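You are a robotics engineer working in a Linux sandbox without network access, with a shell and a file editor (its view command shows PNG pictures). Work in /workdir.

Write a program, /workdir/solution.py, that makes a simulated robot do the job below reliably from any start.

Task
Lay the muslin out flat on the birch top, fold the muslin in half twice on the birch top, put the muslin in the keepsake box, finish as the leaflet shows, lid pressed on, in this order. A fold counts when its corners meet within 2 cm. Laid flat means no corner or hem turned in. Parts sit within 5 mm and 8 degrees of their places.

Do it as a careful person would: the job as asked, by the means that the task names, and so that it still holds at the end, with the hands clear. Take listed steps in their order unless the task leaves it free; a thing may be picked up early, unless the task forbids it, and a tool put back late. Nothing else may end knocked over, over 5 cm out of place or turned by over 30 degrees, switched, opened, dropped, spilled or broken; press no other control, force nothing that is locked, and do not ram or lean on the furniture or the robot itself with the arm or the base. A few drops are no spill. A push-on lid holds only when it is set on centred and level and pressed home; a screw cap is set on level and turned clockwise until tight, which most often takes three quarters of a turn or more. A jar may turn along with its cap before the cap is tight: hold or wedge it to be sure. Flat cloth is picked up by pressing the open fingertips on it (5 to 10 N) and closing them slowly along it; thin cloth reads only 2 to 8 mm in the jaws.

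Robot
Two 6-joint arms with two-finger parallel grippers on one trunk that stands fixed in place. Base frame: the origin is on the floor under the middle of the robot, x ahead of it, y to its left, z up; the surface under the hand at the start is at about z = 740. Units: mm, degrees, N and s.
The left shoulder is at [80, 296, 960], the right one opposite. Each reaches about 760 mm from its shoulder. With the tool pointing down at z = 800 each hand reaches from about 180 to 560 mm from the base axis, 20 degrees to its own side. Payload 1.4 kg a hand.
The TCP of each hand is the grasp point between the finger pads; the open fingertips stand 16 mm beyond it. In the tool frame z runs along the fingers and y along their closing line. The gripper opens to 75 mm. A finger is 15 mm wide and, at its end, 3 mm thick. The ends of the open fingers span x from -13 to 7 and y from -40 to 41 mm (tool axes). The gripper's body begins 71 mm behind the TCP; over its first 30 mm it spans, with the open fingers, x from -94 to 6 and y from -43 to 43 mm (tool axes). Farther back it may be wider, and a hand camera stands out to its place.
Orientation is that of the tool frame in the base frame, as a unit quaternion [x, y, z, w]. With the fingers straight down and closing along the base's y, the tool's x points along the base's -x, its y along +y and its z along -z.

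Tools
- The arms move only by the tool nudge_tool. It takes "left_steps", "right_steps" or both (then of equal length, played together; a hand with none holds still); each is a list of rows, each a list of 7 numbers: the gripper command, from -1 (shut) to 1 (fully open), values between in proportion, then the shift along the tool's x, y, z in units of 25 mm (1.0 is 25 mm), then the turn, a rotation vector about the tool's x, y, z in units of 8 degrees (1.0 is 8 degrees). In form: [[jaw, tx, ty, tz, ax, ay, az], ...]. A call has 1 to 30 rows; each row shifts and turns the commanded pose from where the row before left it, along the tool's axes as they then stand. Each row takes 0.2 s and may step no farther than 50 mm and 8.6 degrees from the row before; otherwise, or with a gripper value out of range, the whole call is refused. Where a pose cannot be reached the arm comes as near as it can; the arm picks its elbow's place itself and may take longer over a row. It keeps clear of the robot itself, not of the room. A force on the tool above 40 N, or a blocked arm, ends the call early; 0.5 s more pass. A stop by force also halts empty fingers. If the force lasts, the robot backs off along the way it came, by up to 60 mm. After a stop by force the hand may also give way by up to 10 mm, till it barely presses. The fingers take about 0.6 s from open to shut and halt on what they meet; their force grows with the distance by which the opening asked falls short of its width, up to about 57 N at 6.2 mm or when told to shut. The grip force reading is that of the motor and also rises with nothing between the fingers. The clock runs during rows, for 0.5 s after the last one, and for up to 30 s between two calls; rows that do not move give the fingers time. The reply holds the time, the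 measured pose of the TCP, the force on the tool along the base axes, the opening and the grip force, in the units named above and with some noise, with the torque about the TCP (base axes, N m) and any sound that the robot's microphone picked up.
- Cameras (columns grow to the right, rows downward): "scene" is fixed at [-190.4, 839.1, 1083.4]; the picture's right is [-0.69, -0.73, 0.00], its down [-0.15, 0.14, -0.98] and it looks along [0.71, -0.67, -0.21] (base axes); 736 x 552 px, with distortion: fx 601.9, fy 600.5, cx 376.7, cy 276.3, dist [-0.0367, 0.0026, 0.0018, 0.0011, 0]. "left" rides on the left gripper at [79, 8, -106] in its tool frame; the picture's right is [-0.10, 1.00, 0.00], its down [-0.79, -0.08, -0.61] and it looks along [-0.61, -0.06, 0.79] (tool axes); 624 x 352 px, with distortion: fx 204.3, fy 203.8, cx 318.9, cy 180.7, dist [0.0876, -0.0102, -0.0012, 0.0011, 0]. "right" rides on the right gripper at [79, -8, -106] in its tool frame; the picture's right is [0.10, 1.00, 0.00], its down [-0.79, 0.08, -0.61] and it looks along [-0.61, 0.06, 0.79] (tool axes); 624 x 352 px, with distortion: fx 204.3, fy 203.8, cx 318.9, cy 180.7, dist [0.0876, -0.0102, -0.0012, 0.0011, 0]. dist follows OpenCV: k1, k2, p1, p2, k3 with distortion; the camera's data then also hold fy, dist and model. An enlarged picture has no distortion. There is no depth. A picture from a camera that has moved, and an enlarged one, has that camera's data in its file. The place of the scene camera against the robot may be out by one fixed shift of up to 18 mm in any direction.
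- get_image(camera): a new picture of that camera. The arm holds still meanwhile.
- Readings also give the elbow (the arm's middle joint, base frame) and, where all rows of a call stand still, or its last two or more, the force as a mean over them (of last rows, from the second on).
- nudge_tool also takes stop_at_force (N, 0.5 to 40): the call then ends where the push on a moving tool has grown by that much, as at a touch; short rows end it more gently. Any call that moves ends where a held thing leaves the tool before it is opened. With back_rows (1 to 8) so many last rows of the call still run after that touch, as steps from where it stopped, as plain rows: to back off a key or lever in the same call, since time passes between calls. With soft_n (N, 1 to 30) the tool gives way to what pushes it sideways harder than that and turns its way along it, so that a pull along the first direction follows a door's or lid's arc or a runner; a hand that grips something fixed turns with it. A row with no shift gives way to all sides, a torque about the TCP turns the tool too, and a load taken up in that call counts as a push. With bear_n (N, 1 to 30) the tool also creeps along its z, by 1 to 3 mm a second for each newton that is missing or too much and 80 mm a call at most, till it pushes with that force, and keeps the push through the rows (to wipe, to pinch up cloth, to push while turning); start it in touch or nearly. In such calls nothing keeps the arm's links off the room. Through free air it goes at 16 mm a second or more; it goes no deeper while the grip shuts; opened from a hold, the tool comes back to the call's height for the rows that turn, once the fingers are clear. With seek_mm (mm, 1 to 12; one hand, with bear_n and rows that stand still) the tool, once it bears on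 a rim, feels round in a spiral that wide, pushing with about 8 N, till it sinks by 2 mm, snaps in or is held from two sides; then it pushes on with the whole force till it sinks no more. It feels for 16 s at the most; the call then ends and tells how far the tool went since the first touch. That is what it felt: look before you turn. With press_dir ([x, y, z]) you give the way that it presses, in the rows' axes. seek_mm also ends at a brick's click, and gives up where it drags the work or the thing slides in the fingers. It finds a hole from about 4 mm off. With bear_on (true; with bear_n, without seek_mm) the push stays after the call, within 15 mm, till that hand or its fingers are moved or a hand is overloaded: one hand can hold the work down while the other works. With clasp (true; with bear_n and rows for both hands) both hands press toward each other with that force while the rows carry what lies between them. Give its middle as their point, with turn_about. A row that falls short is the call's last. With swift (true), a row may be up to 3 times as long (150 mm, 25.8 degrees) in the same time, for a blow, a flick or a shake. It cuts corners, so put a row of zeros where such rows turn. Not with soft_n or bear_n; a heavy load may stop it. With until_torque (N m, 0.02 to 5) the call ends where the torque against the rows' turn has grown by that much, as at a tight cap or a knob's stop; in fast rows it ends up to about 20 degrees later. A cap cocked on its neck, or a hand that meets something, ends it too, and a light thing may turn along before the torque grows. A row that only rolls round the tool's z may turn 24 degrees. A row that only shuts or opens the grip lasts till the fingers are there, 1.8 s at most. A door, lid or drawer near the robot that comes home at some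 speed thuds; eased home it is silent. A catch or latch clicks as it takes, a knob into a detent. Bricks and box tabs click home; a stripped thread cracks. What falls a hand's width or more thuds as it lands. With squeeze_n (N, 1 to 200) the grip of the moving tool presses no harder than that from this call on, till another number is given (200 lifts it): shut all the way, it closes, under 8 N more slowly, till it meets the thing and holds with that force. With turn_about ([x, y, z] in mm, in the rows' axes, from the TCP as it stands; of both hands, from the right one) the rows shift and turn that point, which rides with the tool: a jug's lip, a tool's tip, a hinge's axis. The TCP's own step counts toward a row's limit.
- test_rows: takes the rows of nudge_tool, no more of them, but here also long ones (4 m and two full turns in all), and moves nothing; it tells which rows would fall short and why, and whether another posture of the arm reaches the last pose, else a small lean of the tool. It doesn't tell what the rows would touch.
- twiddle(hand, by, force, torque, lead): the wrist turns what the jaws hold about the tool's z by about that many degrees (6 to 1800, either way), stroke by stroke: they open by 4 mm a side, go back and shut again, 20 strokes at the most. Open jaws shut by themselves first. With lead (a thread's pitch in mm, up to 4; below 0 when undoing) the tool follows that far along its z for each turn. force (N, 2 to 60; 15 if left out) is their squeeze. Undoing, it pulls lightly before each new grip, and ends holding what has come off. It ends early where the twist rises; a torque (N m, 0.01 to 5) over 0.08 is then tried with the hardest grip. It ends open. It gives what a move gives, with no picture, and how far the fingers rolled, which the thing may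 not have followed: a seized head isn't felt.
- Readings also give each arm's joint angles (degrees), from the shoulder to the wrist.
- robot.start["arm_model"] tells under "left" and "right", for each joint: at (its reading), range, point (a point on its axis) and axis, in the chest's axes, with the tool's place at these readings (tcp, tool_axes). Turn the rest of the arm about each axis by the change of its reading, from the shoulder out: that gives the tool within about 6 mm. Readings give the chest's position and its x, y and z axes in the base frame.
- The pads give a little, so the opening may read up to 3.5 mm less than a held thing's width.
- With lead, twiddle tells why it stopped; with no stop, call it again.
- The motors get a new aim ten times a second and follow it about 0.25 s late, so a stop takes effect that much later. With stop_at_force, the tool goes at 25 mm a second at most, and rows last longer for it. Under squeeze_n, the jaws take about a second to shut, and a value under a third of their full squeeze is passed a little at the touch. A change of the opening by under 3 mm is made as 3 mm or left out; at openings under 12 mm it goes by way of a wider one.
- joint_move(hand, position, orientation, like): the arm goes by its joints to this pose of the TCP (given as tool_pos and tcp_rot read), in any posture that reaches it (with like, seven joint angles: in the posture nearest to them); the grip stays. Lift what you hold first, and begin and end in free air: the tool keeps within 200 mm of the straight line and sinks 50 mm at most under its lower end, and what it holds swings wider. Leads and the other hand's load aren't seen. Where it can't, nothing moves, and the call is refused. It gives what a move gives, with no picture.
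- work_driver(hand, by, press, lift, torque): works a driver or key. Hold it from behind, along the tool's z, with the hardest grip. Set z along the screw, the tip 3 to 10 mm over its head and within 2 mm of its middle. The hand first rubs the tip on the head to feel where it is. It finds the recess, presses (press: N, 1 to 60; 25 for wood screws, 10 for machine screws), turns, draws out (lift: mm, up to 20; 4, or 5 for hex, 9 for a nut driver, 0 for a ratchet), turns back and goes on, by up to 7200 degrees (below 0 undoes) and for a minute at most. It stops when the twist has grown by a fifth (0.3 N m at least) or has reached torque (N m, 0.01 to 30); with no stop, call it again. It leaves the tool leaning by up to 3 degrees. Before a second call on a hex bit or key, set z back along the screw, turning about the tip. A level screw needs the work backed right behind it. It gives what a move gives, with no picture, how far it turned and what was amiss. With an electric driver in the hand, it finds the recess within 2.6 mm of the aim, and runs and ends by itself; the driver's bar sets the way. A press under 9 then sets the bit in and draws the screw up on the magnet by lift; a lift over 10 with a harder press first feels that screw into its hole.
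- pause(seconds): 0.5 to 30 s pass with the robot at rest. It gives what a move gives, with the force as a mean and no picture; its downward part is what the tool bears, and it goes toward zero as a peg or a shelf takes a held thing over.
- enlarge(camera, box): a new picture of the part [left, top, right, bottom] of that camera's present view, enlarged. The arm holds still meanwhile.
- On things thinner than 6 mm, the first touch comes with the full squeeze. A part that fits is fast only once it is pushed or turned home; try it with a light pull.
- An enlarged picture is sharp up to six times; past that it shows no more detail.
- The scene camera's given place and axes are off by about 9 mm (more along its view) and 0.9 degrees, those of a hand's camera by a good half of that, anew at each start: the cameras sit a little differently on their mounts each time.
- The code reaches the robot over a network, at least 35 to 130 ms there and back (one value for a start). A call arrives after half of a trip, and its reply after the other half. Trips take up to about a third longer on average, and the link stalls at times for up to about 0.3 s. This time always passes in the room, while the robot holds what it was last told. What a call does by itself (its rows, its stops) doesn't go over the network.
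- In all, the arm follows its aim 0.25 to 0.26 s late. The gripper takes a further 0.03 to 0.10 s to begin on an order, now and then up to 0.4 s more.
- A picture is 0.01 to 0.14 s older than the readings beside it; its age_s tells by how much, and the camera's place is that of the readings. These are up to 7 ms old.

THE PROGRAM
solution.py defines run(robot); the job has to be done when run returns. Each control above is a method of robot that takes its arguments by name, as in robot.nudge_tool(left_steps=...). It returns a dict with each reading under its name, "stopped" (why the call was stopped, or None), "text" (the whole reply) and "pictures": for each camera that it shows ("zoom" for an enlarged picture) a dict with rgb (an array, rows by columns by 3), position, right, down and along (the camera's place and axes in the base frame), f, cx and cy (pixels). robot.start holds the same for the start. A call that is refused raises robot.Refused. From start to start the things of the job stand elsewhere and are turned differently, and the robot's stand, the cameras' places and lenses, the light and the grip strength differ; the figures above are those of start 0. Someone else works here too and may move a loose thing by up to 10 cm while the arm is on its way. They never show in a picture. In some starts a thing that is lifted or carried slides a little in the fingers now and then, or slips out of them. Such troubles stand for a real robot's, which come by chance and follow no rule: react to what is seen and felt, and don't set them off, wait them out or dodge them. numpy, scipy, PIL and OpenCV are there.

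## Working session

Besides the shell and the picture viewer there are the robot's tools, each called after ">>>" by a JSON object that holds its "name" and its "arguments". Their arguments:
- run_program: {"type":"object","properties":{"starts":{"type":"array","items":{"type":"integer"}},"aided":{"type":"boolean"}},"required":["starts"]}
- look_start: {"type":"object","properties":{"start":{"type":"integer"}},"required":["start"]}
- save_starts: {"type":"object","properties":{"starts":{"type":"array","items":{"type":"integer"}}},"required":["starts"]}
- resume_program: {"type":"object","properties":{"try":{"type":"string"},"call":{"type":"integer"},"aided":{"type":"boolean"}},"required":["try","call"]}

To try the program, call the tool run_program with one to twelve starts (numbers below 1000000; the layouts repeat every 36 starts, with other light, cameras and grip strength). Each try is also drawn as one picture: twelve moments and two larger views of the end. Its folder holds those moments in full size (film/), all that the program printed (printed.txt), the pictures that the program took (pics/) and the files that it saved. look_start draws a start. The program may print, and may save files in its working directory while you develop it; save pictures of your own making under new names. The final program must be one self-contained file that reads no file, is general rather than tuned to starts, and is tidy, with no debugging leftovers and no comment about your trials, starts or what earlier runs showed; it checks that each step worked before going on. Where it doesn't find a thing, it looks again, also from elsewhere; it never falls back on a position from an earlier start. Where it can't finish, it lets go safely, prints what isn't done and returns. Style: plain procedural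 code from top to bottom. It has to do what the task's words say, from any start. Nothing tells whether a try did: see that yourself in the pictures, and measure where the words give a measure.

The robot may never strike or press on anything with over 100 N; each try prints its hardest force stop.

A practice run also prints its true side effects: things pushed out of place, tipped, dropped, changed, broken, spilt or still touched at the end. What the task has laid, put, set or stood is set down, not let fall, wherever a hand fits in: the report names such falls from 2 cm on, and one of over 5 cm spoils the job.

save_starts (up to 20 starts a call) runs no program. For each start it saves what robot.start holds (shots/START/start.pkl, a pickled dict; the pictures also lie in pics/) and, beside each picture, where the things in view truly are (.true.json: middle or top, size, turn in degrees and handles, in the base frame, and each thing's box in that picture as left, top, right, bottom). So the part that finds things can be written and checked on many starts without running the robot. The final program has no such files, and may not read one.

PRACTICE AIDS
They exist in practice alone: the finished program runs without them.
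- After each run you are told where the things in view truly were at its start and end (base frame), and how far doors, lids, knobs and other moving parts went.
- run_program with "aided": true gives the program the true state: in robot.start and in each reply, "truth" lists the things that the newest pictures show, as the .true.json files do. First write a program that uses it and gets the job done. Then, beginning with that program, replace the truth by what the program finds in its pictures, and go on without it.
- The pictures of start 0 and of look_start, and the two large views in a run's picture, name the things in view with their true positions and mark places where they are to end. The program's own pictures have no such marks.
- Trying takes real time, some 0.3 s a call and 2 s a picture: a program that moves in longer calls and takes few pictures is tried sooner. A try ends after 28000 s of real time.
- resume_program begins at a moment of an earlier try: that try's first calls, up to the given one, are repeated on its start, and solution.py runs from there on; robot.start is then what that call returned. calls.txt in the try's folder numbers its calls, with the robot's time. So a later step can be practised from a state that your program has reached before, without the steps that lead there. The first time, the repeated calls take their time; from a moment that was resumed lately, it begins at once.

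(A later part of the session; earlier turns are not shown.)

```bash
cd /workdir && for s in 7 5 33 8; do echo == $s; awk '/DONE tin/{f=1} f' runs/071_start$s/out.txt | grep -v 'File\| box (' | cut -c1-200 | head -60; done
```

```text
== 7
[402 t425] DONE tin
[406 t430]   recognise brick True 0.9 ([90, 90], [90, 90], -0.23) err [-1.5 -3.6 -1.4] yaw -2.8 tilt 5/10
[406 t430]    plan right brick [ 424.3 -502.6  770.1] [-134.   15.    0.] (25, 51) err [-1.5 -3.6 -1.4] yaw -2.8 tilt 5/10 ([90, 90], [90, 90], -0.23)
[408 t435]    plan right brick [ 422.9 -501.7  770.4] [-132.   15.    0.] (25, 51) err [-2.8 -2.8 -1.1] yaw -1.0 tilt 9/10 ([90, 90, 87], [90, 90, 89], -0.35)
[421 t446]   take right brick True 24.1 [ 3.9  0.6 25.9]
[440 t468]   set_down -> True ['right', 'brick']
[445 t475]   recognise box True 0.83 ([120, 134], [122, 135], -0.05) err [-0.9  0.9  0. ] yaw -0.7 tilt 0/0
[449 t480]   recognise brick True 1.0 ([90, 90], [90, 90], -0.58) err [ 0.1 -0.8  1.8] yaw -0.9 tilt 1/0
[449 t480]    plan left brick [354.1 -20.8 769.8] [14.  0.  0.] (25, 51) err [ 0.1 -0.8  1.8] yaw -0.9 tilt 1/0 ([90, 90], [90, 90], -0.58)
[451 t482]    plan left brick [354.6 -21.  768.1] [14.  0.  0.] (25, 51) err [ 0.6 -1.   0.1] yaw -0.7 tilt 1/0 ([90, 90, 90], [90, 90, 90], -0.42)
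[463 t493]   take left brick True 24.0 [ 0.2  1.5 29.2]
[465 t494]     held True ([72], [76], 0.01) [ 1.8 -0.5 31.5]
[471 t501]     held True ([69], [72], 0.12) [ 1.2 -0.8 32.5]
[471 t501]    off [-0.1 -1.4 29.4] [-0.4  2.5 -0.6]
[474 t503]     held True ([63], [65], 0.14) [ 1.3 -0.8 32.1]
[474 t503]    off [-0.8 -0.2 31.3] [-0.2  2.2 -0.8]
[488 t514]    lowered -2.1123943702752968 [ 1.3  0.6 -2.1]
[489 t514]     truth brick [67. 82. 19.] -91.0 7 [779.0, 809.0] box [377.0, 219.0, 775.0] -90.0
[496 t522]    seated? ([86, 88], [87, 88], -0.53) (array([ 2.5, -1.3, -0.8]), array([ -3.1, -10.2,   0.2]))
[496 t522]     PACKED brick [66. 82. 17.] -90.0 0 [780.0, 804.0] box [377.0, 222.0, 775.0] -90.0
[496 t522]   pack -> . ['brick']
[500 t527]   recognise box True 0.85 ([119, 140], [120, 140], -0.02) err [-1.1  0.3  0. ] yaw 0.1 tilt 0/0
[504 t531]   recognise brick True 0.96 ([88, 88], [88, 88], -0.42) err [ 3.4  2.3 -5.1] yaw 0.4 tilt 12/0
[504 t531] Traceback (most recent call last):
    try: main(Proxy(robot))
         ~~~~^^^^^^^^^^^^^^
    put_in_place(name); mark(name); say('DONE', name)
    ~~~~~~~~~~~~^^^^^^
    if pack(name):
       ~~~~^^^^^^
    r = f(*a, **k); (after or (lambda r, *a, **k: say(' ', name, '->', r if isinstance(r, (bool, type(None))) else '.', [x for x in a if isinstance(x, (str, tuple, bool, int, float, np.floating)) and 
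    goal = take('left', name, seat(name), True)
    r = f(*a, **k); (after or (lambda r, *a, **k: say(' ', name, '->', r if isinstance(r, (bool, type(None))) else '.', [x for x in a if isinstance(x, (str, tuple, bool, int, float, np.floating)) and 
    grasp, _, jaw, _ = plan(hand, name, goal, final)
                       ~~~~^^^^^^^^^^^^^^^^^^^^^^^^^
    r = f(*a, **k); (after or (lambda r, *a, **k: say(' ', name, '->', r if isinstance(r, (bool, type(None))) else '.', [x for x in a if isinstance(x, (str, tuple, bool, int, float, np.floating)) and 
    raise RuntimeError(f'the {name} lies out of reach')
RuntimeError: the brick lies out of reach

[504 t531] end; real 417
== 5
[318 t342] DONE tin
[322 t347]   recognise brick True 0.76 ([37, 37], [39, 37], -0.12) err [11.7  2.8 -2.4] yaw 88.4 tilt 3/0
[322 t347]    plan right brick [ 612.9 -483.2  769.5] [-15.  30.   0.] (25, 51) err [11.7  2.8 -2.4] yaw 88.4 tilt 3/0 ([37, 37], [39, 37], -0.12)
[324 t350]    plan right brick [ 612.4 -486.2  769.6] [-15.  30.  -0.] (25, 51) err [11.2 -0.3 -2.2] yaw 88.1 tilt 3/0 ([36, 35, 35], [36, 36, 35], -0.02)
[337 t361]   take right brick False 51.0 [-2.6 -1.7 28. ]
[341 t365]   recognise brick True 0.77 ([34, 27], [35, 30], 0.05) err [-8.3  5.7 -3. ] yaw -83.4 tilt 2/0
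[341 t365]    plan right brick [ 589.  -479.3  769.5] [-8. 25. -0.] (25, 51) err [-8.3  5.7 -3. ] yaw -83.4 tilt 2/0 ([34, 27], [35, 30], 0.05)
[343 t367]    plan right brick [ 588.4 -479.9  769.5] [-11.  25.  -0.] (25, 51) err [-8.9  4.9 -3. ] yaw -85.6 tilt 3/0 ([34, 27, 27], [34, 30, 31], 0.03)
[356 t379]   take right brick False 51.0 [-2.6 -1.7 28. ]
[360 t382]   recognise brick True 0.78 ([26, 36], [27, 36], 0.01) err [11.5  0.9 -2.9] yaw 89.3 tilt 1/0
[360 t382]    plan right brick [ 609.6 -484.5  768.9] [-12.  30.  -0.] (25, 51) err [11.5  0.9 -2.9] yaw 89.3 tilt 1/0 ([26, 36], [27, 36], 0.01)
[362 t384]    plan right brick [ 611.1 -482.8  769. ] [-13.  30.   0.] (25, 51) err [12.9  2.4 -2.8] yaw 87.7 tilt 2/0 ([36, 36, 35], [37, 36, 35], -0.01)
[376 t397]   take right brick False 51.0 [-2.6 -1.7 28. ]
[380 t401]   recognise brick True 0.78 ([90, 90], [90, 90], -0.37) err [ 0.1 -4.5 -2.8] yaw -1.1 tilt 3/0
[380 t401]    plan right brick [ 594.6 -487.8  769.7] [-14.  25.   0.] (45, 71) err [ 0.1 -4.5 -2.8] yaw -1.1 tilt 3/0 ([90, 90], [90, 90], -0.37)
[382 t403]    plan right brick [ 594.  -490.2  769.4] [-14.  25.   0.] (45, 71) err [-0.5 -6.8 -3.1] yaw -0.9 tilt 6/0 ([90, 90, 90], [90, 90, 90], -0.32)
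[393 t413]   take right brick True 44.1 [ 3.3 -0.2 26.5]
[410 t434]   set_down -> True ['right', 'brick']
[415 t440]   recognise box True 0.82 ([136, 148], [138, 148], -0.04) err [ 0.1 -0.7 -0. ] yaw -0.7 tilt 0/0
[419 t445]   recognise brick True 1.0 ([90, 90], [90, 90], -0.6) err [ 0.  -0.   1.9] yaw 0.9 tilt 1/0
[419 t445]    plan left brick [349.  -19.  769.9] [-73.   0.   0.] (25, 51) err [ 0.  -0.   1.9] yaw 0.9 tilt 1/0 ([90, 90], [90, 90], -0.6)
[421 t449]    plan left brick [348.1 -20.2 768.3] [-74.   0.   0.] (25, 51) err [-0.9 -1.2  0.3] yaw 0.4 tilt 1/0 ([90, 90, 88], [90, 90, 89], -0.45)
[436 t463]   take left brick False 50.7 [-0.   0.9 27.5]
[436 t463]   pack -> False ['brick']
[440 t467]   recognise box True 0.82 ([135, 144], [137, 145], 0.01) err [ 0.2  0.7 -0. ] yaw -0.5 tilt 0/0
[444 t472]   recognise brick True 0.99 ([88, 90], [88, 90], -0.6) err [ 0.4 -0.1  1.1] yaw 0.1 tilt 2/0
[444 t472]    plan left brick [336.4 -79.1 769.1] [-73.   0.   0.] (25, 51) err [ 0.4 -0.1  1.1] yaw 0.1 tilt 2/0 ([88, 90], [88, 90], -0.6)
[446 t476]    plan left brick [334.5 -80.9 767.1] [-73.   0.   0.] (25, 51) err [-1.5 -1.9 -0.9] yaw -0.2 tilt 2/0 ([90, 90, 89], [90, 90, 89], -0.41)
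[458 t487]   take left brick True 24.0 [ 0.3 -0.2 27.5]
[460 t488]     held True ([59], [61], -0.04) [-0.3  1.  28.7]
[465 t494]     held True ([64], [66], 0.12) [ 0.1 -0.9 29.2]
[465 t494]    off [-0.9 -0.1 30. ] [ 1.2  3.9 -1.3]
[475 t503]    lowered 13.393000341373295 [-0.2  0.  13.4]
[476 t503]     truth brick [66. 80. 35.] -91.0 7 [795.0, 825.0] box [378.0, 217.0, 775.0] -90.0
[480 t505]     held True ([54], [64], 0.14) [ 0.2 -1.  28.5]
[480 t505]    off [ 0.1 -0.7 33. ] [-0.7  2.5 -0.5]
[483 t507]     held True ([53], [59], 0.05) [ 0.5 -1.  28.2]
[483 t507]    off [ 0.8  0.3 32.9] [-0.   0.5 -0.4]
[491 t514]    lowered 15.896698395871908 [ 0.2  0.1 15.9]
[492 t514]     truth brick [70. 82. 33.] -90.0 11 [792.0, 824.0] box [378.0, 217.0, 775.0] -90.0
[496 t516]     held True ([57], [61], 0.05) [ 0.9 -0.7 28. ]
[496 t516]    off [ 0.4  0.7 32.1] [0.4 0.8 0.1]
[499 t518]     held True ([55], [59], 0.08) [ 1.2 -0.6 27.7]
[499 t518]    off [ 1.   0.1 32.3] [-0.2  1.   0.2]
[514 t530]    lowered 1.1938696145314225 [1.7 0.2 1.2]
[515 t530]     truth brick [68. 81. 21.] -90.0 12 [779.0, 812.0] box [376.0, 217.0, 775.0] -90.0
[522 t538]    seated? ([0, 0], [0, 0], 0.0) None
[522 t538]     PACKED brick [ 59.  94. 134.] -77.0 17 [890.0, 927.0] box [367.0, 220.0, 775.0] -89.0
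[522 t538]   pack -> False ['brick']
[526 t542]   recognise box True 0.72 ([98, 104], [98, 104], -0.02) err [ 0.2  0.  -0.1] yaw 0.1 tilt 0/0
[530 t547]   recognise brick False 0.44 ([4, 33], [13, 34], -0.29) err [  27.7  -13.5 -120.8] yaw -16.9 tilt 0/18
[534 t552]   recognise brick True 0.44 ([16, 33], [34, 33], -0.1) err [ 163.2  -20.1 -142.1] yaw -0.6 tilt 2/7
[534 t552]    plan left brick [617.9  -0.1 767.1] [-4. 40. -5.] (25, 51) err [ 163.2  -20.1 -142.1] yaw -0.6 tilt 2/7 ([16, 33], [34, 33], -0.1)
[536 t555]   take left brick False 51.0 [ 1.2 -0.6 27.7]
[536 t555]   pack -> False ['brick']
[540 t560]   recognise box True 0.69 ([85, 94], [85, 94], -0.01) err [-0.1  0.9 -0. ] yaw 0.3 tilt 0/0
[544 t565]   recognise brick False 0.21 ([85, 94], [85, 94], -0.01) err [ 69.2 -47.1 -94.1] yaw -4.6 tilt 2/14
[548 t570]   recognise brick False 0.42 ([23, 8], [38, 20], -0.32) err [ 162.2  -21.1 -140.1] yaw -0.6 tilt 2/9
[552 t574]   recognise brick True 0.41 ([12, 31], [26, 44], -0.01) err [ 116.8    2.3 -160. ] yaw 3.7 tilt 1/21
[552 t574]    plan left brick [457.1 -12.8 770.8] [ 2. 10. -0.] (25, 51) err [ 116.8    2.3 -160. ] yaw 3.7 tilt 1/21 ([12, 31], [26, 44], -0.01)
== 33
[328 t340] DONE tin
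[332 t344]   recognise brick True 0.96 ([90, 89], [90, 89], -0.19) err [-3.9 -3.4 -2.1] yaw -0.6 tilt 7/13
[332 t344]    plan right brick [ 323.  -410.4  769.8] [-22.  -0.  -8.] (25, 51) err [-3.9 -3.4 -2.1] yaw -0.6 tilt 7/13 ([90, 89], [90, 89], -0.19)
[334 t347]    plan right brick [ 323.1 -410.8  768.9] [-21.   0.  -8.] (25, 51) err [-3.7 -3.9 -2.9] yaw 0.3 tilt 13/13 ([90, 90, 90], [90, 90, 90], -0.39)
[346 t357]   take right brick True 25.0 [ 1.6  3.7 31.2]
[363 t375]   set_down -> True ['right', 'brick']
[368 t381]   recognise box True 0.7 ([110, 118], [129, 146], -0.28) err [-1.4  2.8  0.1] yaw -0.4 tilt 0/0
[372 t387]   recognise brick True 0.99 ([88, 90], [89, 90], -0.59) err [-2.1  1.   2.1] yaw -0.8 tilt 0/0
[372 t387]    plan left brick [321.9   1.  770.1] [30.  0.  0.] (25, 51) err [-2.1  1.   2.1] yaw -0.8 tilt 0/0 ([88, 90], [89, 90], -0.59)
[374 t389]    plan left brick [322.1   1.2 768.7] [30.  0.  0.] (25, 51) err [-1.9  1.2  0.7] yaw -1.1 tilt 0/0 ([88, 90, 89], [89, 90, 89], -0.45)
[386 t400]   take left brick True 24.0 [-0.9 -2.7 25.8]
[388 t400]     held True ([80], [84], -0.06) [-1.4  0.8 28.1]
[394 t408]     held True ([77], [79], 0.03) [-1.4  1.6 29. ]
[394 t408]    off [-0.7 -0.1 29.3] [0.5 1.  1.6]
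[403 t415]    lowered 12.822202106508257 [-0.5  0.  12.8]
[404 t415]     truth brick [63. 82. 34.] -90.0 5 [795.0, 823.0] box [276.0, 320.0, 775.0] -89.0
[408 t418]     held True ([77], [79], 0.06) [-1.6  1.5 29.2]
[408 t418]    off [ 0.5  0.3 31.4] [ 0.3 -0.1  0.4]
[420 t428]    lowered 4.409196742485733 [0.9 0.7 4.4]
[421 t428]     truth brick [65. 82. 26.] -90.0 5 [787.0, 815.0] box [276.0, 320.0, 775.0] -89.0
[425 t431]     held True ([77], [80], 0.06) [-1.8  1.6 29.6]
[425 t431]    off [ 1.5 -1.5 31.6] [-0.   0.3 -0.1]
[428 t433]     held True ([77], [79], 0.08) [-1.5  1.2 29.7]
[428 t433]    off [ 2.   0.4 32.4] [ 0.1 -0.3 -0.3]
[441 t443]    lowered -2.6439949565932466 [ 1.3  0.8 -2.6]
[442 t443]     truth brick [66. 84. 19.] -90.0 6 [779.0, 808.0] box [273.0, 320.0, 775.0] -88.0
[449 t451]    seated? ([0, 0], [0, 0], 0.0) None
[449 t451]     PACKED brick [ 50. 103. 131.] -76.0 14 [890.0, 922.0] box [267.0, 322.0, 775.0] -88.0
[449 t451]   pack -> False ['brick']
[453 t456]   recognise box True 0.56 ([69, 65], [103, 83], -0.03) err [5.9 0.9 0.1] yaw -1.9 tilt 0/0
[457 t460]   recognise brick False 0.39 ([39, 2], [41, 5], -0.24) err [  31.6  -10.1 -117.4] yaw -28.5 tilt 0/16
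[461 t465]   recognise brick True 0.46 ([11, 33], [22, 33], -0.1) err [ 138.9    7.5 -160.9] yaw -2.7 tilt 1/18
[461 t465]    plan left brick [520.1  89.  769.6] [ 4. 25. -0.] (25, 51) err [ 138.9    7.5 -160.9] yaw -2.7 tilt 1/18 ([11, 33], [22, 33], -0.1)
[462 t465]   !! nudge_tool ['heard: thud'] ['g', 'pack', 'g', 'take', 'move'] ('left', array([-27. ,  47.9,  73.8,  36.9, -14.3, -27.7]), array([ 27. ,  47.2,   0. ,  73.5,  37.2, 103.9,  28.3]))
[463 t468]   take left brick False 50.9 [-1.5  1.2 29.7]
[463 t468]   pack -> False ['brick']
[467 t473]   recognise box True 0.84 ([120, 88], [140, 140], -0.38) err [1.9 2.4 0. ] yaw -1.4 tilt 0/0
[471 t479]   recognise brick False 0.92 ([84, 0], [86, 0], -0.6) err [129.9  51.5  -2.9] yaw 46.3 tilt 1/90
[475 t483]   recognise brick True 0.99 ([85, 79], [86, 87], -0.39) err [ 0.7 -1.  -3.1] yaw 58.3 tilt 4/90
[475 t483]    plan left brick [397.7  37.  770.9] [16.  0.  0.] (25, 51) err [ 0.7 -1.  -3.1] yaw 58.3 tilt 4/90 ([85, 79], [86, 87], -0.39)
[477 t485]    plan left brick [397.8  38.6 770.8] [17.  0.  0.] (25, 51) err [ 0.8  0.6 -3.2] yaw 59.0 tilt 4/90 ([86, 80, 71], [86, 87, 82], -0.4)
[490 t497]   take left brick False 50.9 [-1.5  1.2 29.7]
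[490 t497]   pack -> False ['brick']
[494 t502]   recognise box True 0.84 ([111, 74], [132, 134], -0.32) err [2.  1.9 0.1] yaw -1.0 tilt 0/0
[498 t508]   recognise brick True 1.0 ([84, 80], [87, 87], -0.42) err [ 1.9  0.6 -3.2] yaw 11.6 tilt 3/91
[498 t508]    plan left brick [398.9  38.6 770.8] [18.  0.  0.] (25, 51) err [ 1.9  0.6 -3.2] yaw 11.6 tilt 3/91 ([84, 80], [87, 87], -0.42)
[500 t510]    plan left brick [398.4  39.3 769.9] [18.  0.  0.] (25, 51) err [ 1.4  1.3 -4.1] yaw 11.9 tilt 2/91 ([83, 81, 75], [87, 86, 82], -0.39)
[514 t523]   take left brick False 50.9 [-1.5  1.2 29.7]
[514 t523]   pack -> False ['brick']
[518 t528]   recognise box True 0.84 ([113, 79], [133, 147], -0.34) err [1.9 2.1 0.2] yaw -1.1 tilt 0/0
[522 t533]   recognise brick True 1.0 ([84, 79], [87, 86], -0.47) err [ 1.1  1.2 -3.3] yaw 11.6 tilt 3/91
[522 t533]    plan left brick [398.1  38.2 770.7] [18.  0.  0.] (25, 51) err [ 1.1  1.2 -3.3] yaw 11.6 tilt 3/91 ([84, 79], [87, 86], -0.47)
[524 t535]    plan left brick [398.   38.8 770. ] [18.  0.  0.] (25, 51) err [ 1.   1.8 -4. ] yaw 11.6 tilt 2/91 ([84, 79, 73], [88, 86, 83], -0.45)
[538 t548]   take left brick False 50.9 [-1.5  1.2 29.7]
[538 t548]   pack -> False ['brick']
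[538 t548] Traceback (most recent call last):
    try: main(Proxy(robot))
         ~~~~^^^^^^^^^^^^^^
    put_in_place(name); mark(name); say('DONE', name)
    ~~~~~~~~~~~~^^^^^^
== 8
[359 t372] DONE tin
[363 t377]   recognise brick True 0.91 ([90, 90], [90, 90], -0.44) err [-0.6 -3.7 -3.7] yaw 0.4 tilt 1/0
[363 t377]    plan right brick [ 593.5 -338.2  769.3] [-27.  20.   0.] (25, 51) err [-0.6 -3.7 -3.7] yaw 0.4 tilt 1/0 ([90, 90], [90, 90], -0.44)
[365 t380]    plan right brick [ 594.3 -337.   768.6] [-27.  20.  -0.] (25, 51) err [ 0.1 -2.5 -4.4] yaw 0.3 tilt 1/0 ([90, 90, 90], [90, 90, 90], -0.39)
[380 t392]   take right brick True 24.1 [ 4.  -0.2 27.3]
[400 t414]   set_down -> True ['right', 'brick']
[405 t420]   recognise box True 0.84 ([134, 134], [135, 138], -0.08) err [-2.2  3.5  0.2] yaw 0.3 tilt 0/0
[409 t426]   recognise brick True 1.0 ([90, 90], [90, 90], -0.55) err [-0.6  1.   2. ] yaw -0.6 tilt 3/0
[409 t426]    plan left brick [349.4   3.  770. ] [29.  0.  0.] (25, 51) err [-0.6  1.   2. ] yaw -0.6 tilt 3/0 ([90, 90], [90, 90], -0.55)
[411 t428]    plan left brick [349.4   3.1 768.7] [30.  0.  0.] (25, 51) err [-0.6  1.1  0.7] yaw -0.4 tilt 2/0 ([90, 90, 90], [90, 90, 90], -0.38)
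[423 t438]   take left brick True 24.1 [ 1.2  1.8 28.6]
[425 t439]     held True ([64], [66], -0.02) [ 0.9  0.9 29.9]
[431 t447]     held True ([70], [72], 0.04) [ 1.2  0.7 30.5]
[431 t447]    off [-0.   1.3 30.6] [-0.   1.1  1.1]
[434 t448]     held True ([72], [72], 0.06) [ 0.5  1.  30.1]
[434 t448]    off [-2.9  0.1 25.9] [-0.2  1.1  0.1]
[436 t449]     held True ([70], [75], 0.04) [ 0.8  0.9 30.1]
[436 t449]    off [-0.3  0.2 30.5] [-0.1 -0.5  0.2]
[445 t457]    lowered 13.366917179960751 [-0.9 -0.4 13.4]
[446 t457]     truth brick [65. 81. 33.] -90.0 3 [795.0, 821.0] box [376.0, 317.0, 775.0] -90.0
[450 t459]     held True ([73], [74], 0.05) [ 1.1  1.1 30.1]
[450 t459]    off [ 1.2  1.3 33.2] [ 0.1 -0.2  0.2]
[453 t461]     held True ([71], [75], 0.06) [ 1.6  0.9 30.3]
[453 t461]    off [-0.4  1.  31.6] [0.  0.6 0.6]
[456 t462]     held True ([67], [70], 0.04) [ 1.2  0.5 30.3]
[456 t462]    off [-0.5 -0.6 29.3] [-0.1  0.2 -0.4]
[466 t470]    lowered 13.523588003651753 [-0.9  0.1 13.5]
[467 t470]     truth brick [65. 81. 34.] -90.0 4 [795.0, 822.0] box [376.0, 317.0, 775.0] -90.0
[471 t473]     held True ([70], [72], 0.05) [ 1.2  0.8 30.2]
[471 t473]    off [ 0.3  1.  32.2] [ 0.1 -0.4  0.8]
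[474 t475]     held True ([71], [75], 0.09) [ 1.4  1.1 30.3]
[474 t475]    off [-1.1  0.9 32.4] [ 0.2 -0.3  1.1]
[477 t476]     held True ([72], [73], 0.05) [ 1.3  1.2 30.3]
[477 t476]    off [ 3.3  1.2 34.7] [ 0.3 -1.2  0. ]
[479 t477]     held True ([71], [74], 0.04) [ 1.3  0.7 30.3]
[479 t477]    off [ 0.1 -0.3 31.1] [ 0.   0.3 -1.2]
[487 t483]    lowered 14.308146586467046 [ 0.2 -0.2 14.3]
[488 t483]     truth brick [66. 81. 34.] -90.0 4 [795.0, 823.0] box [376.0, 317.0, 775.0] -90.0
[504 t502]   set_down -> True ['left', 'brick']
[504 t502]   pack -> False ['brick']
[508 t507]   recognise box True 0.84 ([131, 137], [133, 139], -0.06) err [-2.2  2.9  0.3] yaw 0.3 tilt 0/0
[512 t512]   recognise brick True 1.0 ([90, 89], [90, 90], -0.35) err [-0.2  1.6  1.7] yaw -0.3 tilt 1/0
[512 t512]    plan left brick [343.8   5.6 769.7] [-0.  0.  0.] (25, 51) err [-0.2  1.6  1.7] yaw -0.3 tilt 1/0 ([90, 89], [90, 90], -0.35)
[514 t514]    plan left brick [344.1   5.  767.7] [-0.  0.  0.] (25, 51) err [ 0.1  1.  -0.3] yaw -0.2 tilt 1/0 ([90, 90, 90], [90, 90, 90], -0.24)
[525 t524]   take left brick True 23.9 [-1.8 -1.7 28.2]
[527 t525]     held True ([70], [75], 0.03) [-0.9  0.6 29.3]
[533 t532]     held True ([68], [71], 0.09) [-0.9  0.4 29. ]
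[533 t532]    off [-1.3 -0.  28.9] [0.  0.8 0.1]
[542 t539]    lowered 12.7275032506235 [ 0.5  1.1 12.7]
[543 t539]     truth brick [67. 82. 34.] -90.0 3 [795.0, 822.0] box [376.0, 317.0, 775.0] -90.0
[547 t542]     held True ([67], [69], 0.09) [-1.   0.5 28.8]
[547 t542]    off [ 0.1 -0.  32.5] [-0.3  0.3  0.2]
[557 t550]    lowered 13.84289282450652 [ 0.9  0.6 13.9]
[558 t550]     truth brick [66. 84. 34.] -90.0 4 [795.0, 822.0] box [376.0, 317.0, 775.0] -90.0
[562 t553]     held True ([69], [72], 0.04) [-0.7  0.5 28.7]
[562 t553]    off [-1.   0.8 31.9] [ 0.2 -0.2  0.1]
[565 t554]     held True ([69], [75], 0.05) [-0.5  0.7 28.7]
[565 t554]    off [ 0.2  0.2 33.8] [ 0.  -0.1 -0.1]
[574 t562]    lowered 13.9393084806361 [ 0.2  0.3 13.9]
[575 t562]     truth brick [66. 82. 34.] -89.0 4 [795.0, 822.0] box [376.0, 317.0, 775.0] -90.0
```

```bash
cd /workdir && cat src/p3_cloth.py
```

```text
# ---------------------------------------------------------------- room for the hands

MUSLIN = 271.
HAND_BODY = np.array([[-44, 0, z] + 50 * heading(a) for a in range(0, 360, 30) for z in (-71, -120, -166)]
                     + [[x, y, z] for x in (55, 100) for y in (-28, 28) for z in (-95, -125)])
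FINGER_PROFILE = [(6, -70), (6, 16), (-5, 16), (-39, -24), (-55, -35), (-94, -46)]
FINGER = np.vstack([np.linspace([a[0], 0, a[1]], [b[0], 0, b[1]], 9) for a, b in zip(FINGER_PROFILE, FINGER_PROFILE[1:])])
BLOCKS = [('box', (101 * x, 101 * y, 35), (4 + 100 * abs(y), 4 + 100 * abs(x), 35)) for x, y in ((1, 0), (-1, 0), (0, 1), (0, -1))]
BLOCKS += [(name, (0, 0, SIZE[name][2] / 2), np.divide(SIZE[name], 2)) for name in ('lid', 'tray', 'tin', 'brick')]


def clear(pose, width=56, margin=10, taken=None):
    """Whether a hand in that pose stays off the wall, the leaflets and all things but the one to be taken."""
    points = placed(np.vstack([HAND_BODY, FINGER + (width / 2 + 2) * Y, FINGER - (width / 2 + 2) * Y]), pose)
    ahead, left, up = (points - STATE['home'][0]).T
    if np.any((left < margin - 798 + 20 * (up > 170)) | (ahead > 265 + up / 2)):
        return False
    return not any(np.all(abs((points - THINGS[name][0]) @ THINGS[name][1] - middle) < np.add(half, margin), 1).any()
                   for name, middle, half in BLOCKS if name != taken and name in THINGS)


def apart(poses):
    left, right = (placed(np.vstack([HAND_BODY, [[0, -30, FINGERTIP], [0, 30, FINGERTIP]]]), poses[hand]) for hand in HANDS)
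    return np.linalg.norm(left[:, None] - right, axis=-1).min() > 45


def lane(forward=0., left=0., z=TABLE):
    """A point of the free lane between box and lid, measured from the middle of its near end."""
    return at_height(STATE['lane'] + [forward, left, 0], z)


# ---------------------------------------------------------------- seeing the muslin

def muslin_outline(views, middle):
    """Points 2 mm apart round the part of the table that some view shows green and none shows bare."""
    grid = ground(middle, (640, 840), TABLE + 2, 1.5)
    pixels = [project(view, grid) for view in views]
    green, wood = (np.any([sample(colour(view, name), at) > 0 for view, at in zip(views, pixels)], 0)
                   for name in ('green', 'wood'))
    mask = cv2.morphologyEx(np.uint8(green & ~wood), cv2.MORPH_OPEN, np.ones((3, 3), np.uint8))
    contours = cv2.findContours(mask, cv2.RETR_EXTERNAL, cv2.CHAIN_APPROX_NONE)[0]
    if not contours or max(map(cv2.contourArea, contours)) < 1500:
        return None
    cells = max(contours, key=cv2.contourArea)[:, 0]
    points = grid[cells[:, 1], cells[:, 0], :2]
    points = (points + np.roll(points, 1, 0) + np.roll(points, -1, 0)) / 3
    run = np.r_[0, np.cumsum(distance(points[1:], points[:-1]))]
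    along = np.arange(0, run[-1], 2)
    return np.stack([np.interp(along, run, points[:, 0]), np.interp(along, run, points[:, 1]), 0 * along + TABLE], 1)


def see_muslin():
    for height, aside in ((1020, 150), (1100, 260)):
        move_both({hand: leaning(hand, lane(120, aside * SIDE[hand], height), downward(-80 * SIDE[hand], 12))
                   for hand in HANDS}, jaw=75, rest=2)
        views = [picture(hand) for hand in HANDS]
        edge = muslin_outline(views, lane(120))
        if edge is not None:
            grid = ground(lane(300), (200, 500), TABLE + 5, 5.)
            pink = np.any([sample(colour(view, 'pink'), project(view, grid)) > 0 for view in views], 0)
            STATE['shirt'] = grid[cv2.erode(np.uint8(pink), np.ones((2, 2), np.uint8)) > 0]
            return views, edge
    raise RuntimeError('the muslin is not to be seen')


def spread(edge):
    """The share of the muslin's area that its outline covers."""
    return cv2.contourArea(np.float32(edge[:, :2])) / MUSLIN ** 2


def tips(views, edge):
    """The outline's tips: place, way inward, and doubt that it is a free corner, which is sharp and unshaded."""
    def angles(steps):
        a, b = ((np.roll(edge, s, 0) - edge)[:, :2] @ [1, 1j] for s in (steps, -steps))
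        return np.degrees(np.angle(a / b)) % 360, np.angle(a / abs(a) + b / abs(b), deg=True)

    (wide, inward), (fine, _) = angles(15), angles(5)
    if np.mean(wide) > 180:
        wide, fine = 360 - wide, 360 - fine
    sharpest = np.min([np.roll(wide + fine, s) for s in range(-12, 13)], 0)
    grid = ground(edge.mean(0), (460, 460), TABLE + 2, 2.)
    mask = cv2.fillPoly(np.zeros(grid.shape[:2], np.uint8), [np.int32((edge - grid[0, 0])[:, 1::-1] / 2 + .5)], 1)
    inside = grid[cv2.erode(mask, np.ones((5, 5), np.uint8)) > 0]
    levels = [sample(view['rgb'][..., 1], project(view, inside)) for view in views]
    light = np.min([level / (np.percentile(level, 70) + .01) for level in levels], 0)
    found = []
    for i in np.nonzero((wide + fine == sharpest) & (wide < 140))[0]:
        shade = 1 - np.percentile(np.r_[light[distance(inside, edge[i]) < 40], 1], 5)
        doubt = max(wide[i] - 95, 0) / 20 + max(fine[i] - 120, 0) / 30 + 3 * np.clip(shade - .1, 0, .5)
        found.append((edge[i], heading(inward[i]), doubt))
    return found


def rectangle(edge):
    """The pose, length and width of the rectangle that encloses the outline."""
    middle, size, yaw = cv2.minAreaRect(np.float32(edge[:, :2]))
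    size = np.array(size if abs(wrap(yaw, 180)) < 45 else size[::-1])
    return (at_height(middle, TABLE), turn(wrap(yaw, 90) * Z)), size


def corners(edge):
    """Where the outline's four sides would meet: place, way inward, and how far the outline falls short of it."""
    pose, size = rectangle(edge)
    local, sides, found = ((edge - pose[0]) @ pose[1])[:, :2], {}, {}
    for axis in (0, 1):
        for sign in (-1, 1):
            points = local[(sign * local[:, axis] > size[axis] / 4) & (abs(local[:, 1 - axis]) < size[1 - axis] * .4)]
            line = cv2.fitLine(np.float32(points), cv2.DIST_L1, 0, .01, .01).ravel()
            sides[axis, sign] = np.cross([*line[2:], 1], [*(line[2:] + line[:2]), 1])
    for end in (-1, 1):
        for hand in HANDS:
            meeting = np.cross(sides[0, end], sides[1, SIDE[hand]])
            point, inward = placed([*meeting[:2] / meeting[2], 0], pose), -unit(pose[1] @ [end, SIDE[hand], 0])
            found[end, hand] = point, inward, np.min((edge - point) @ inward)
    return found


def is_square(edge):
    size = rectangle(edge)[1]
    return spread(edge) > .85 and size.min() > MUSLIN - 20 and size.max() < MUSLIN + 25


# ---------------------------------------------------------------- handling the muslin

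LAY = [(70, 296), (45, 294), (22, 290), (8, 284), (0, 278), (0, 274), (0, 272), (0, 272), (0, 272), (25, 265),
       (50, 258), (78, 249), (106, 236), (135, 217), (163, 192), (191, 162), (219, 131), (247, 99), (275, 68)]
LEAN = 30.
FIRST_FOLD = [(0, 165), (0, 165), (0, 151), (12, 143), (30, 137), (50, 131), (70, 124), (90, 115), (110, 103),
              (130, 88), (150, 69), (170, 47), (186, 27)]
FOLD_UP = [(.02, 25, -5), (.06, 42, -3), (.12, 60, 0), (.2, 76, 0), (.3, 90, 3), (.4, 98, 9), (.5, 100, 17)]
FOLD_DOWN = [(.58, 96, 26), (.66, 89, 34), (.74, 80, 43), (.82, 69, 51), (.89, 57, 57), (.95, 44, 57), (1, 24, 57)]


def pinch_pose(hand, spot, yaw, pitch, roll=0):
    rotation = downward(yaw, pitch, roll)
    pose = spot - rotation @ [np.clip(pitch, -5, 5), 0, FINGERTIP], rotation
    fits = reachable(hand, pose, 5) and reachable(hand, (pose[0] + 25 * Z, rotation), 2) and clear(pose)
    return pose if fits and np.all(distance(STATE['shirt'], spot) > 45) else None


def corner_pinch(hand, tip, yaw, pitch, depth):
    """The pose in which one finger lands inside that tip and the other at its edge, so that the edge rides up."""
    point, inward = tip[:2]
    closing = heading(yaw + 90) * np.sign(heading(yaw + 90) @ inward)
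    return pinch_pose(hand, point + 20 * inward + (depth - 14) * closing, yaw, pitch)


def facing_poses(pose_for, axis=90.):
    """Of the poses that pose_for(hand, yaw, pitch) offers, those in which the hands best face each other."""
    options = {}
    for hand in HANDS:
        tries = [(2 * splay ** 2 + pitch ** 2, pose_for(hand, axis - 90 - 88 * SIDE[hand] + splay, pitch))
                 for splay in (-45, -30, -15, 0, 15, 30, 45) for pitch in range(8, 45, 6)]
        options[hand] = [option for option in tries if option[1]]
    pairs = [(a + b, {'left': left, 'right': right}) for a, left in options['left'] for b, right in options['right']]
    return next((poses for _, poses in sorted(pairs, key=lambda pair: pair[0]) if apart(poses)), None)


def pair_poses(ends, depth):
    return facing_poses(lambda hand, yaw, pitch: corner_pinch(hand, ends[hand], yaw, pitch, depth),
                        bearing(ends['left'][0] - ends['right'][0]))


def single_pose(hand, spot, inward, scoop=0):
    """The most upright pose with the fingers' ends at that spot, closing about along inward; scoop dips the outer one."""
    tries = [(splay, pitch, flip) for splay in (0, -15, 15, -30, 30) for pitch in range(-16, 41, 8) for flip in (-90, 90)]
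    for splay, pitch, flip in sorted(tries, key=lambda option: 9 * option[0] ** 2 + option[1] ** 2):
        yaw = bearing(inward) + flip + splay
        pose = abs(wrap(yaw - azimuth(hand, spot))) < 100 and pinch_pose(hand, spot, yaw, pitch, -scoop * flip / 90)
        if pose:
            return pose
    return None


def holding(hand):
    return JAW[hand] == 0 and opening(hand) > .5


def lift(hands, height, **options):
    return move_both({hand: raised(hand, aimed(hand), height) for hand in hands}, **options)


def press_down(hands):
    """Lowers the hands from just above the table until they have stopped on it and press."""
    lift(hands, -22, step=6)
    for _ in range(3):
        heights = {hand: where(hand)[0][2] for hand in hands}
        lift(hands, -7, step=6)
        hands = [hand for hand in hands if where(hand)[0][2] < heights[hand] - 2.5]
        if not hands:
            return


def pinch(poses, width=38., middle=None):
    """Presses the open fingertips on the cloth and closes them along it. True if every hand holds some.

    A hand that comes up empty tries once more, nearer to middle if that is given.
    """
    move_both({hand: raised(hand, pose, 100) for hand, pose in poses.items()}, jaw=width)
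    for again in (0, 1):
        near = {}
        for hand, (position, rotation) in poses.items():
            inward = 0 if middle is None else rotation[:, 1] * np.sign((middle - position) @ rotation[:, 1])
            if not holding(hand):
                near[hand] = position + 9 * again * inward + 14 * Z, rotation
        if again:
            grip(near, width)
        if not move_both(near, step=25):
            break
        home_in(near, 2, 3)
        aims = {hand: aimed(hand) for hand in near}
        press_down(near)
        grip(near, 0)
        move_both(aims, step=12)
        if all(map(holding, poses)):
            return True
    grip(poses, 60)
    lift(poses, 110, step=30)
    return False


def let_go(hands, away):
    """Opens the fingers a little and draws them off the cloth that way and up."""
    grip(hands, 30)
    paths = {}
    for hand in hands:
        position, rotation = aimed(hand)
        paths[hand] = [leaning(hand, position + run * away + rise * Z, rotation)
                       for run, rise in ((8, 6), (16, 14), (22, 26), (25, 45), (25, 75), (25, 110))]
    play(paths)


def abreast(middle, half, lean=0., axis=90.):
    """Poses of the hands facing each other across middle, with the fingers leant forward as far as they can be."""
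    poses, least = {}, int(np.clip((120 - half) * .55, 8, 42))
    for hand in HANDS:
        point, yaw = middle + SIDE[hand] * half * heading(axis), axis - 90 - 85 * SIDE[hand]
        tries = ((point, turn(-angle * heading(axis)) @ downward(yaw, pitch)) for angle in np.arange(lean, -1, -3)
                 for pitch in range(least, least + (23 if point[2] < 800 and not lean else 1), 2))
        poses[hand] = (next((pose for pose in tries if reachable(hand, pose, 5)), None)
                       or leaning(hand, point, downward(yaw, least)))
    return poses


def glide(poses, **options):
    return play({hand: [pair[hand] for pair in poses] for hand in HANDS}, **options)


def span():
    return distance(where('left')[0], where('right')[0])


def hang(tension):
    """Lifts the muslin and draws the hands apart until it is taut between them. Gives half of their distance."""
    lift(HANDS, 45)
    first = {hand: aimed(hand) for hand in HANDS}
    start, axis = (first['left'][0] + first['right'][0]) / 2, bearing(first['left'][0] - first['right'][0])
    half, end, poses = min(span() / 2, 120), lane(215, 0, TABLE + 292), []
    last = abreast(end, half)
    for part in np.linspace(0, 1, 11)[1:]:
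        middle = at_height(start + part * (end - start), start[2] + part ** .6 * (end[2] - start[2]))
        poses.append({hand: leaning(hand, middle + SIDE[hand] * half * heading(axis + part * (90 - axis)),
                                    between(first[hand], last[hand], part)[1]) for hand in HANDS})
    glide(poses, rest=1)
    lag = min(2 * half - span(), 0)
    while half < 136 and 2 * half - span() < tension + lag and all(map(holding, HANDS)):
        half += 5
        move_both(abreast(end, half))
    return span() / 2


def lay(half):
    """Lets the hanging muslin down while the hands draw it toward the robot, so that its lower hem trails."""
    glide([abreast(lane(335 - run, 0, TABLE + z), half, LEAN * np.clip((run - 100) / 120, 0, 1)) for run, z in LAY])
    poses = abreast(lane(39, 0, TABLE + 44), half - 4, LEAN)
    move_both(poses, step=15)
    home_in(poses, 4, 1)
    let_go(HANDS, -X)


def best_pair(views, edge, dice, avoid, depth):
    """Pinch poses on the two tips that most likely are neighbouring corners, and the side where the cloth lies."""
    found, options = tips(views, edge), []
    for left in found:
        for right in found:
            gap = left[0] - right[0]
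            length = np.linalg.norm(gap)
            if not 70 < length < 300 or abs(bearing(gap) - 90) > 85:
                continue
            across = np.cross(edge - left[0], gap)[:, 2] / length
            trail = np.sign(across.mean())
            cost = (left[2] + right[2] + min(across.max(), -across.min()) / 30 + abs(bearing(gap) - 90) / 90
                    + min(abs(length - 262) / 35, 2.5) + dice() + avoid.get(trail, 0))
            options.append((cost, {'left': left, 'right': right}, trail))
    for _, ends, trail in sorted(options, key=lambda option: option[0]):
        poses = pair_poses(ends, depth)
        if poses:
            return poses, trail
    return None, 0


def drop_in_lane(hand):
    """Carries what one hand holds of the muslin over the lane and lets it down there."""
    rotation = downward(-40 * SIDE[hand])
    lift([hand], 150)
    move(hand, *(leaning(hand, lane(x, y * SIDE[hand], z), rotation)
                 for x, y, z in ((200, 0, 1080), (220, -30, 1020), (160, 20, 900), (60, 70, 790))), step=30)
    let_go([hand], 0 * X)


def nearer_hand(point):
    """The hand on that point's side of the lane; the other one is moved out of its way."""
    hand = HANDS[int(point[1] < lane()[1])]
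    park(HANDS[hand == 'left'])
    return hand


def fetch_muslin(views, edge, dice, depth):
    """Takes the muslin by one tip and brings it into the lane."""
    for point, inward, _ in sorted(tips(views, edge), key=lambda tip: tip[2] + distance(tip[0], lane(130)) / 100 + dice()):
        hand = nearer_hand(point)
        pose = single_pose(hand, point + (12 + depth) * inward, inward)
        if pose:
            return pinch({hand: pose}, middle=edge.mean(0)) and drop_in_lane(hand)
    raise RuntimeError('the muslin lies out of reach')


def shake_out(edge, poses):
    """Hangs the muslin between the hands and lays it down again. True if both hands kept their hold."""
    if not pinch(poses, middle=edge.mean(0)):
        return False
    half = hang(8 if is_square(edge) else 12)
    held = [hand for hand in HANDS if holding(hand)]
    if len(held) == 2:
        lay(half)
    elif held:
        park(HANDS[held[0] == 'left'], jaw=75)
        drop_in_lane(held[0])
    return len(held) == 2


def smooth_corner(edge, key):
    """Pins the muslin with one hand and strokes a corner outward with the other, which opens a flap on top."""
    point, inward, gap = corners(edge)[key]
    hand, pin = key[1], HANDS[key[1] == 'left']
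    spots, stroke = {hand: point + (2 * gap + 25) * inward, pin: point + 260 * inward}, -(2 * gap + 33) * inward

    def pose_for(which, yaw, pitch):
        free = which == pin or pinch_pose(hand, spots[hand] + stroke, yaw, pitch)
        return free and pinch_pose(which, spots[which], yaw, pitch)

    poses = facing_poses(pose_for)
    if not poses:
        return
    move_both({which: raised(which, pose, 100) for which, pose in poses.items()}, jaw=0)
    near = {which: (pose[0] + 14 * Z, pose[1]) for which, pose in poses.items()}
    if move_both(near, step=25):
        home_in(near, 3, 2)
        press_down(HANDS)
        heights = {hand: where(hand)[0][2] - STATE['stroke'], pin: aimed(pin)[0][2] - 8}
        move_both({which: (at_height(aimed(which)[0], z), aimed(which)[1]) for which, z in heights.items()}, step=6)
        shift(hand, stroke, step=7)
    lift(HANDS, 100, step=25)


def in_lane(edge):
    middle, rotation = rectangle(edge)[0]
    return np.all(abs(middle - lane(160)) < [45, 35, 1]) and abs(bearing(rotation[:, 0])) < 16


def flatten(stuck=0):
    """Works on the muslin until it lies flat in the lane, and gives its outline then."""
    dice, before, smoothed, near_cost = np.random.default_rng(stuck), 0, False, 1.5
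    for attempt in range(STATE.get("tries", 30)):
        views, edge = see_muslin()
        stuck, before = stuck + 1 if spread(edge) < before + .04 else stuck * (attempt == 0), spread(edge)
        poses = None
        if is_square(edge):
            found = corners(edge)
            turned = [key for key in found if found[key][2] > 8 + attempt * .3]
            if not turned and spread(edge) > .97 - attempt * .0015 and in_lane(edge):
                return edge
            if turned and not smoothed and spread(edge) > .91:
                for key in turned:
                    smooth_corner(edge, key)
                smoothed = True
                continue
            poses = pair_poses({hand: (point + max(gap - 6, 0) * inward, inward)
                                for hand in HANDS for point, inward, gap in [found[1, hand]]}, 4)
        depth = 4 + 22 * (stuck > 1 and stuck % 2 == 0 and spread(edge) < .7)
        poses = poses or best_pair(views, edge, lambda: dice.random() * min(stuck, 3), {1: near_cost}, depth)[0]
        if not poses or stuck % 5 == 4 and spread(edge) < .7:
            fetch_muslin(views, edge, dice.random, depth)
        elif shake_out(edge, poses):
            near_cost, smoothed = 2.5, False
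    raise RuntimeError('the muslin does not lie flat')


def fold_once(edge):
    """Lifts the muslin by its middle line, so that it hangs double, and lays it down. True if the hands kept hold."""
    found = corners(edge)
    spots = {hand: (found[-1, hand][0] + found[1, hand][0]) / 2 for hand in HANDS}
    across = unit(spots['left'] - spots['right'])
    poses = facing_poses(lambda hand, yaw, pitch: pinch_pose(hand, spots[hand] - 14 * SIDE[hand] * across, yaw, pitch),
                         bearing(across))
    if not poses or not pinch(poses):
        return False
    half, middle = span() / 2 + 3, (spots['left'] + spots['right']) / 2
    move_both(abreast(middle + 60 * Z, half, 0, bearing(across)), step=25)
    glide([abreast(middle + part * (lane(230) - middle) + z * Z, half, 0, 90 + (1 - part) * (bearing(across) - 90))
           for part, z in ((0, 100), (.1, 135), (.4, 160), (.7, 165))]
          + [abreast(lane(230 - run, 0, TABLE + z), half) for run, z in FIRST_FOLD])
    held = all(map(holding, HANDS))
    let_go(HANDS, -X)
    return held


def finger_ends_at(hand, ends, rotation):
    return leaning(hand, ends - rotation @ [0, 0, FINGERTIP], rotation)


def far_left_corner(edge, axes):
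    """Where the outline's left end and the far side next to it lie, along those axes."""
    local = edge @ axes
    end = local[local[:, 1] > local[:, 1].max() - 50]
    far = np.percentile(end[:, 0], 90)
    return np.array([far, np.percentile(end[abs(end[:, 0] - far + 60) < 35, 1], 50), 0])


def fold_again(edge):
    """Scoops up the strip's right end, draws it clear of the box, and turns it over onto the left end."""
    found = corners(edge)
    right, left = (found[-1, hand][0] * (1 - STATE['part']) + found[1, hand][0] * STATE['part'] for hand in HANDS[::-1])
    along = unit(left - right)
    yaw = bearing(along) - 90
    park('right')
    grasp = single_pose('left', right + 18 * along, along, STATE['scoop'])
    if not grasp or not pinch({'left': grasp}, 46):
        return False
    pull = max(left[1] - THINGS['box'][0][1] + 245, 10)
    move('left', finger_ends_at('left', right + (18 - pull) * along + 12 * Z, downward(yaw, 0, 5)), step=15, rest=1)
    start = at_height(placed([0, 0, FINGERTIP], where('left')), TABLE)

    def arc(goal, way):
        return [finger_ends_at('left', start + part * (goal - start) + z * Z, downward(yaw, 0, -lean)) for part, z, lean in way]

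    play({'left': arc(start + 245 * along, FOLD_UP)}, rest=2)
    seen = muslin_outline([picture('left')], left)
    axes = turn(yaw * Z)
    end = left + axes @ (far_left_corner(seen, axes) - far_left_corner(edge, axes))
    lip = np.linalg.norm(left - right) - (end - start) @ along
    goal = end - (lip - STATE['extra']) * along + axes @ [6, 0, 0]
    say('   end', end, 'lip', round(lip), 'pull', round(pull), 'start', start); muslin('mid')
    poses = arc(goal, FOLD_DOWN)
    play({'left': poses})
    home_in({'left': poses[-1]})
    held = holding('left')
    let_go(['left'], along)
    return held


def stow_muslin(edge):
    """Scoops up the folded muslin by its open end, draws it over the rim and lays it in the front of the box."""
    found = corners(edge)
    near, far = found[-1, 'left'][0], found[1, 'left'][0]
    inward = np.cross(unit(far - near), Z)
    park('right')
    width, depth, scoop, part = STATE['stow']
    grasp = single_pose('left', near + part * (far - near) + depth * inward, inward, scoop)
    if not grasp or not pinch({'left': grasp}, width):
        return False
    box = THINGS['box']
    way = [(grasp[0] + [0, y, z], turn(-lean * X) @ grasp[1]) for y, z, lean in ((5, 40, 5), (10, 90, 5), (25, 140, 0))]
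    way += [(placed([-25 + 135 * (part - .5), y, z], box), box[1] @ downward(0, 0, -lean))
            for y, z, lean in ((-130, 195, 0), (-70, 180, 5), (-10, 140, 15), (28, 90, 25), (48, 42, 25))]
    move('left', *(leaning('left', *pose) for pose in way[:3]), step=22); picture('left'); muslin('up')
    move('left', *(leaning('left', *pose) for pose in way[3:]), step=22); picture('left'); muslin('in')
    held = holding('left')
    grip(['left'], 30)
    lift(['left'], 110, step=30)
    return held
```

```bash
cd /workdir/dev && cat vp.py | head -30; python3 vp.py 071_start26:377,379,385,391,407,410,412,414 2; grep -h '"toy brick"' -A14 ../shots/26/*right*.true.json | head -40; ls ../shots/26
```

```text
from off import *
# vp.py RUN_startN:call,call,... N   pictures taken at these calls
ims=[]
for a in sys.argv[1:-1]:
    r,cs=a.split(':'); V=load('../runs/'+r)
    for c in map(int,cs.split(',')):
        v=min(V,key=lambda v:abs(v['call']-c)); ims.append(label(cv2.resize(bgr(v),(624,352)),f"{r} {v['call']} {v['hand']} {v['tag'][-1]}"))
N=int(sys.argv[-1]); cv2.imwrite('a.png',mont(ims,N,min(624,1380//N)))
pics
start.pklgrep: ../shots/26/*right*.true.json: No such file or directory
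```

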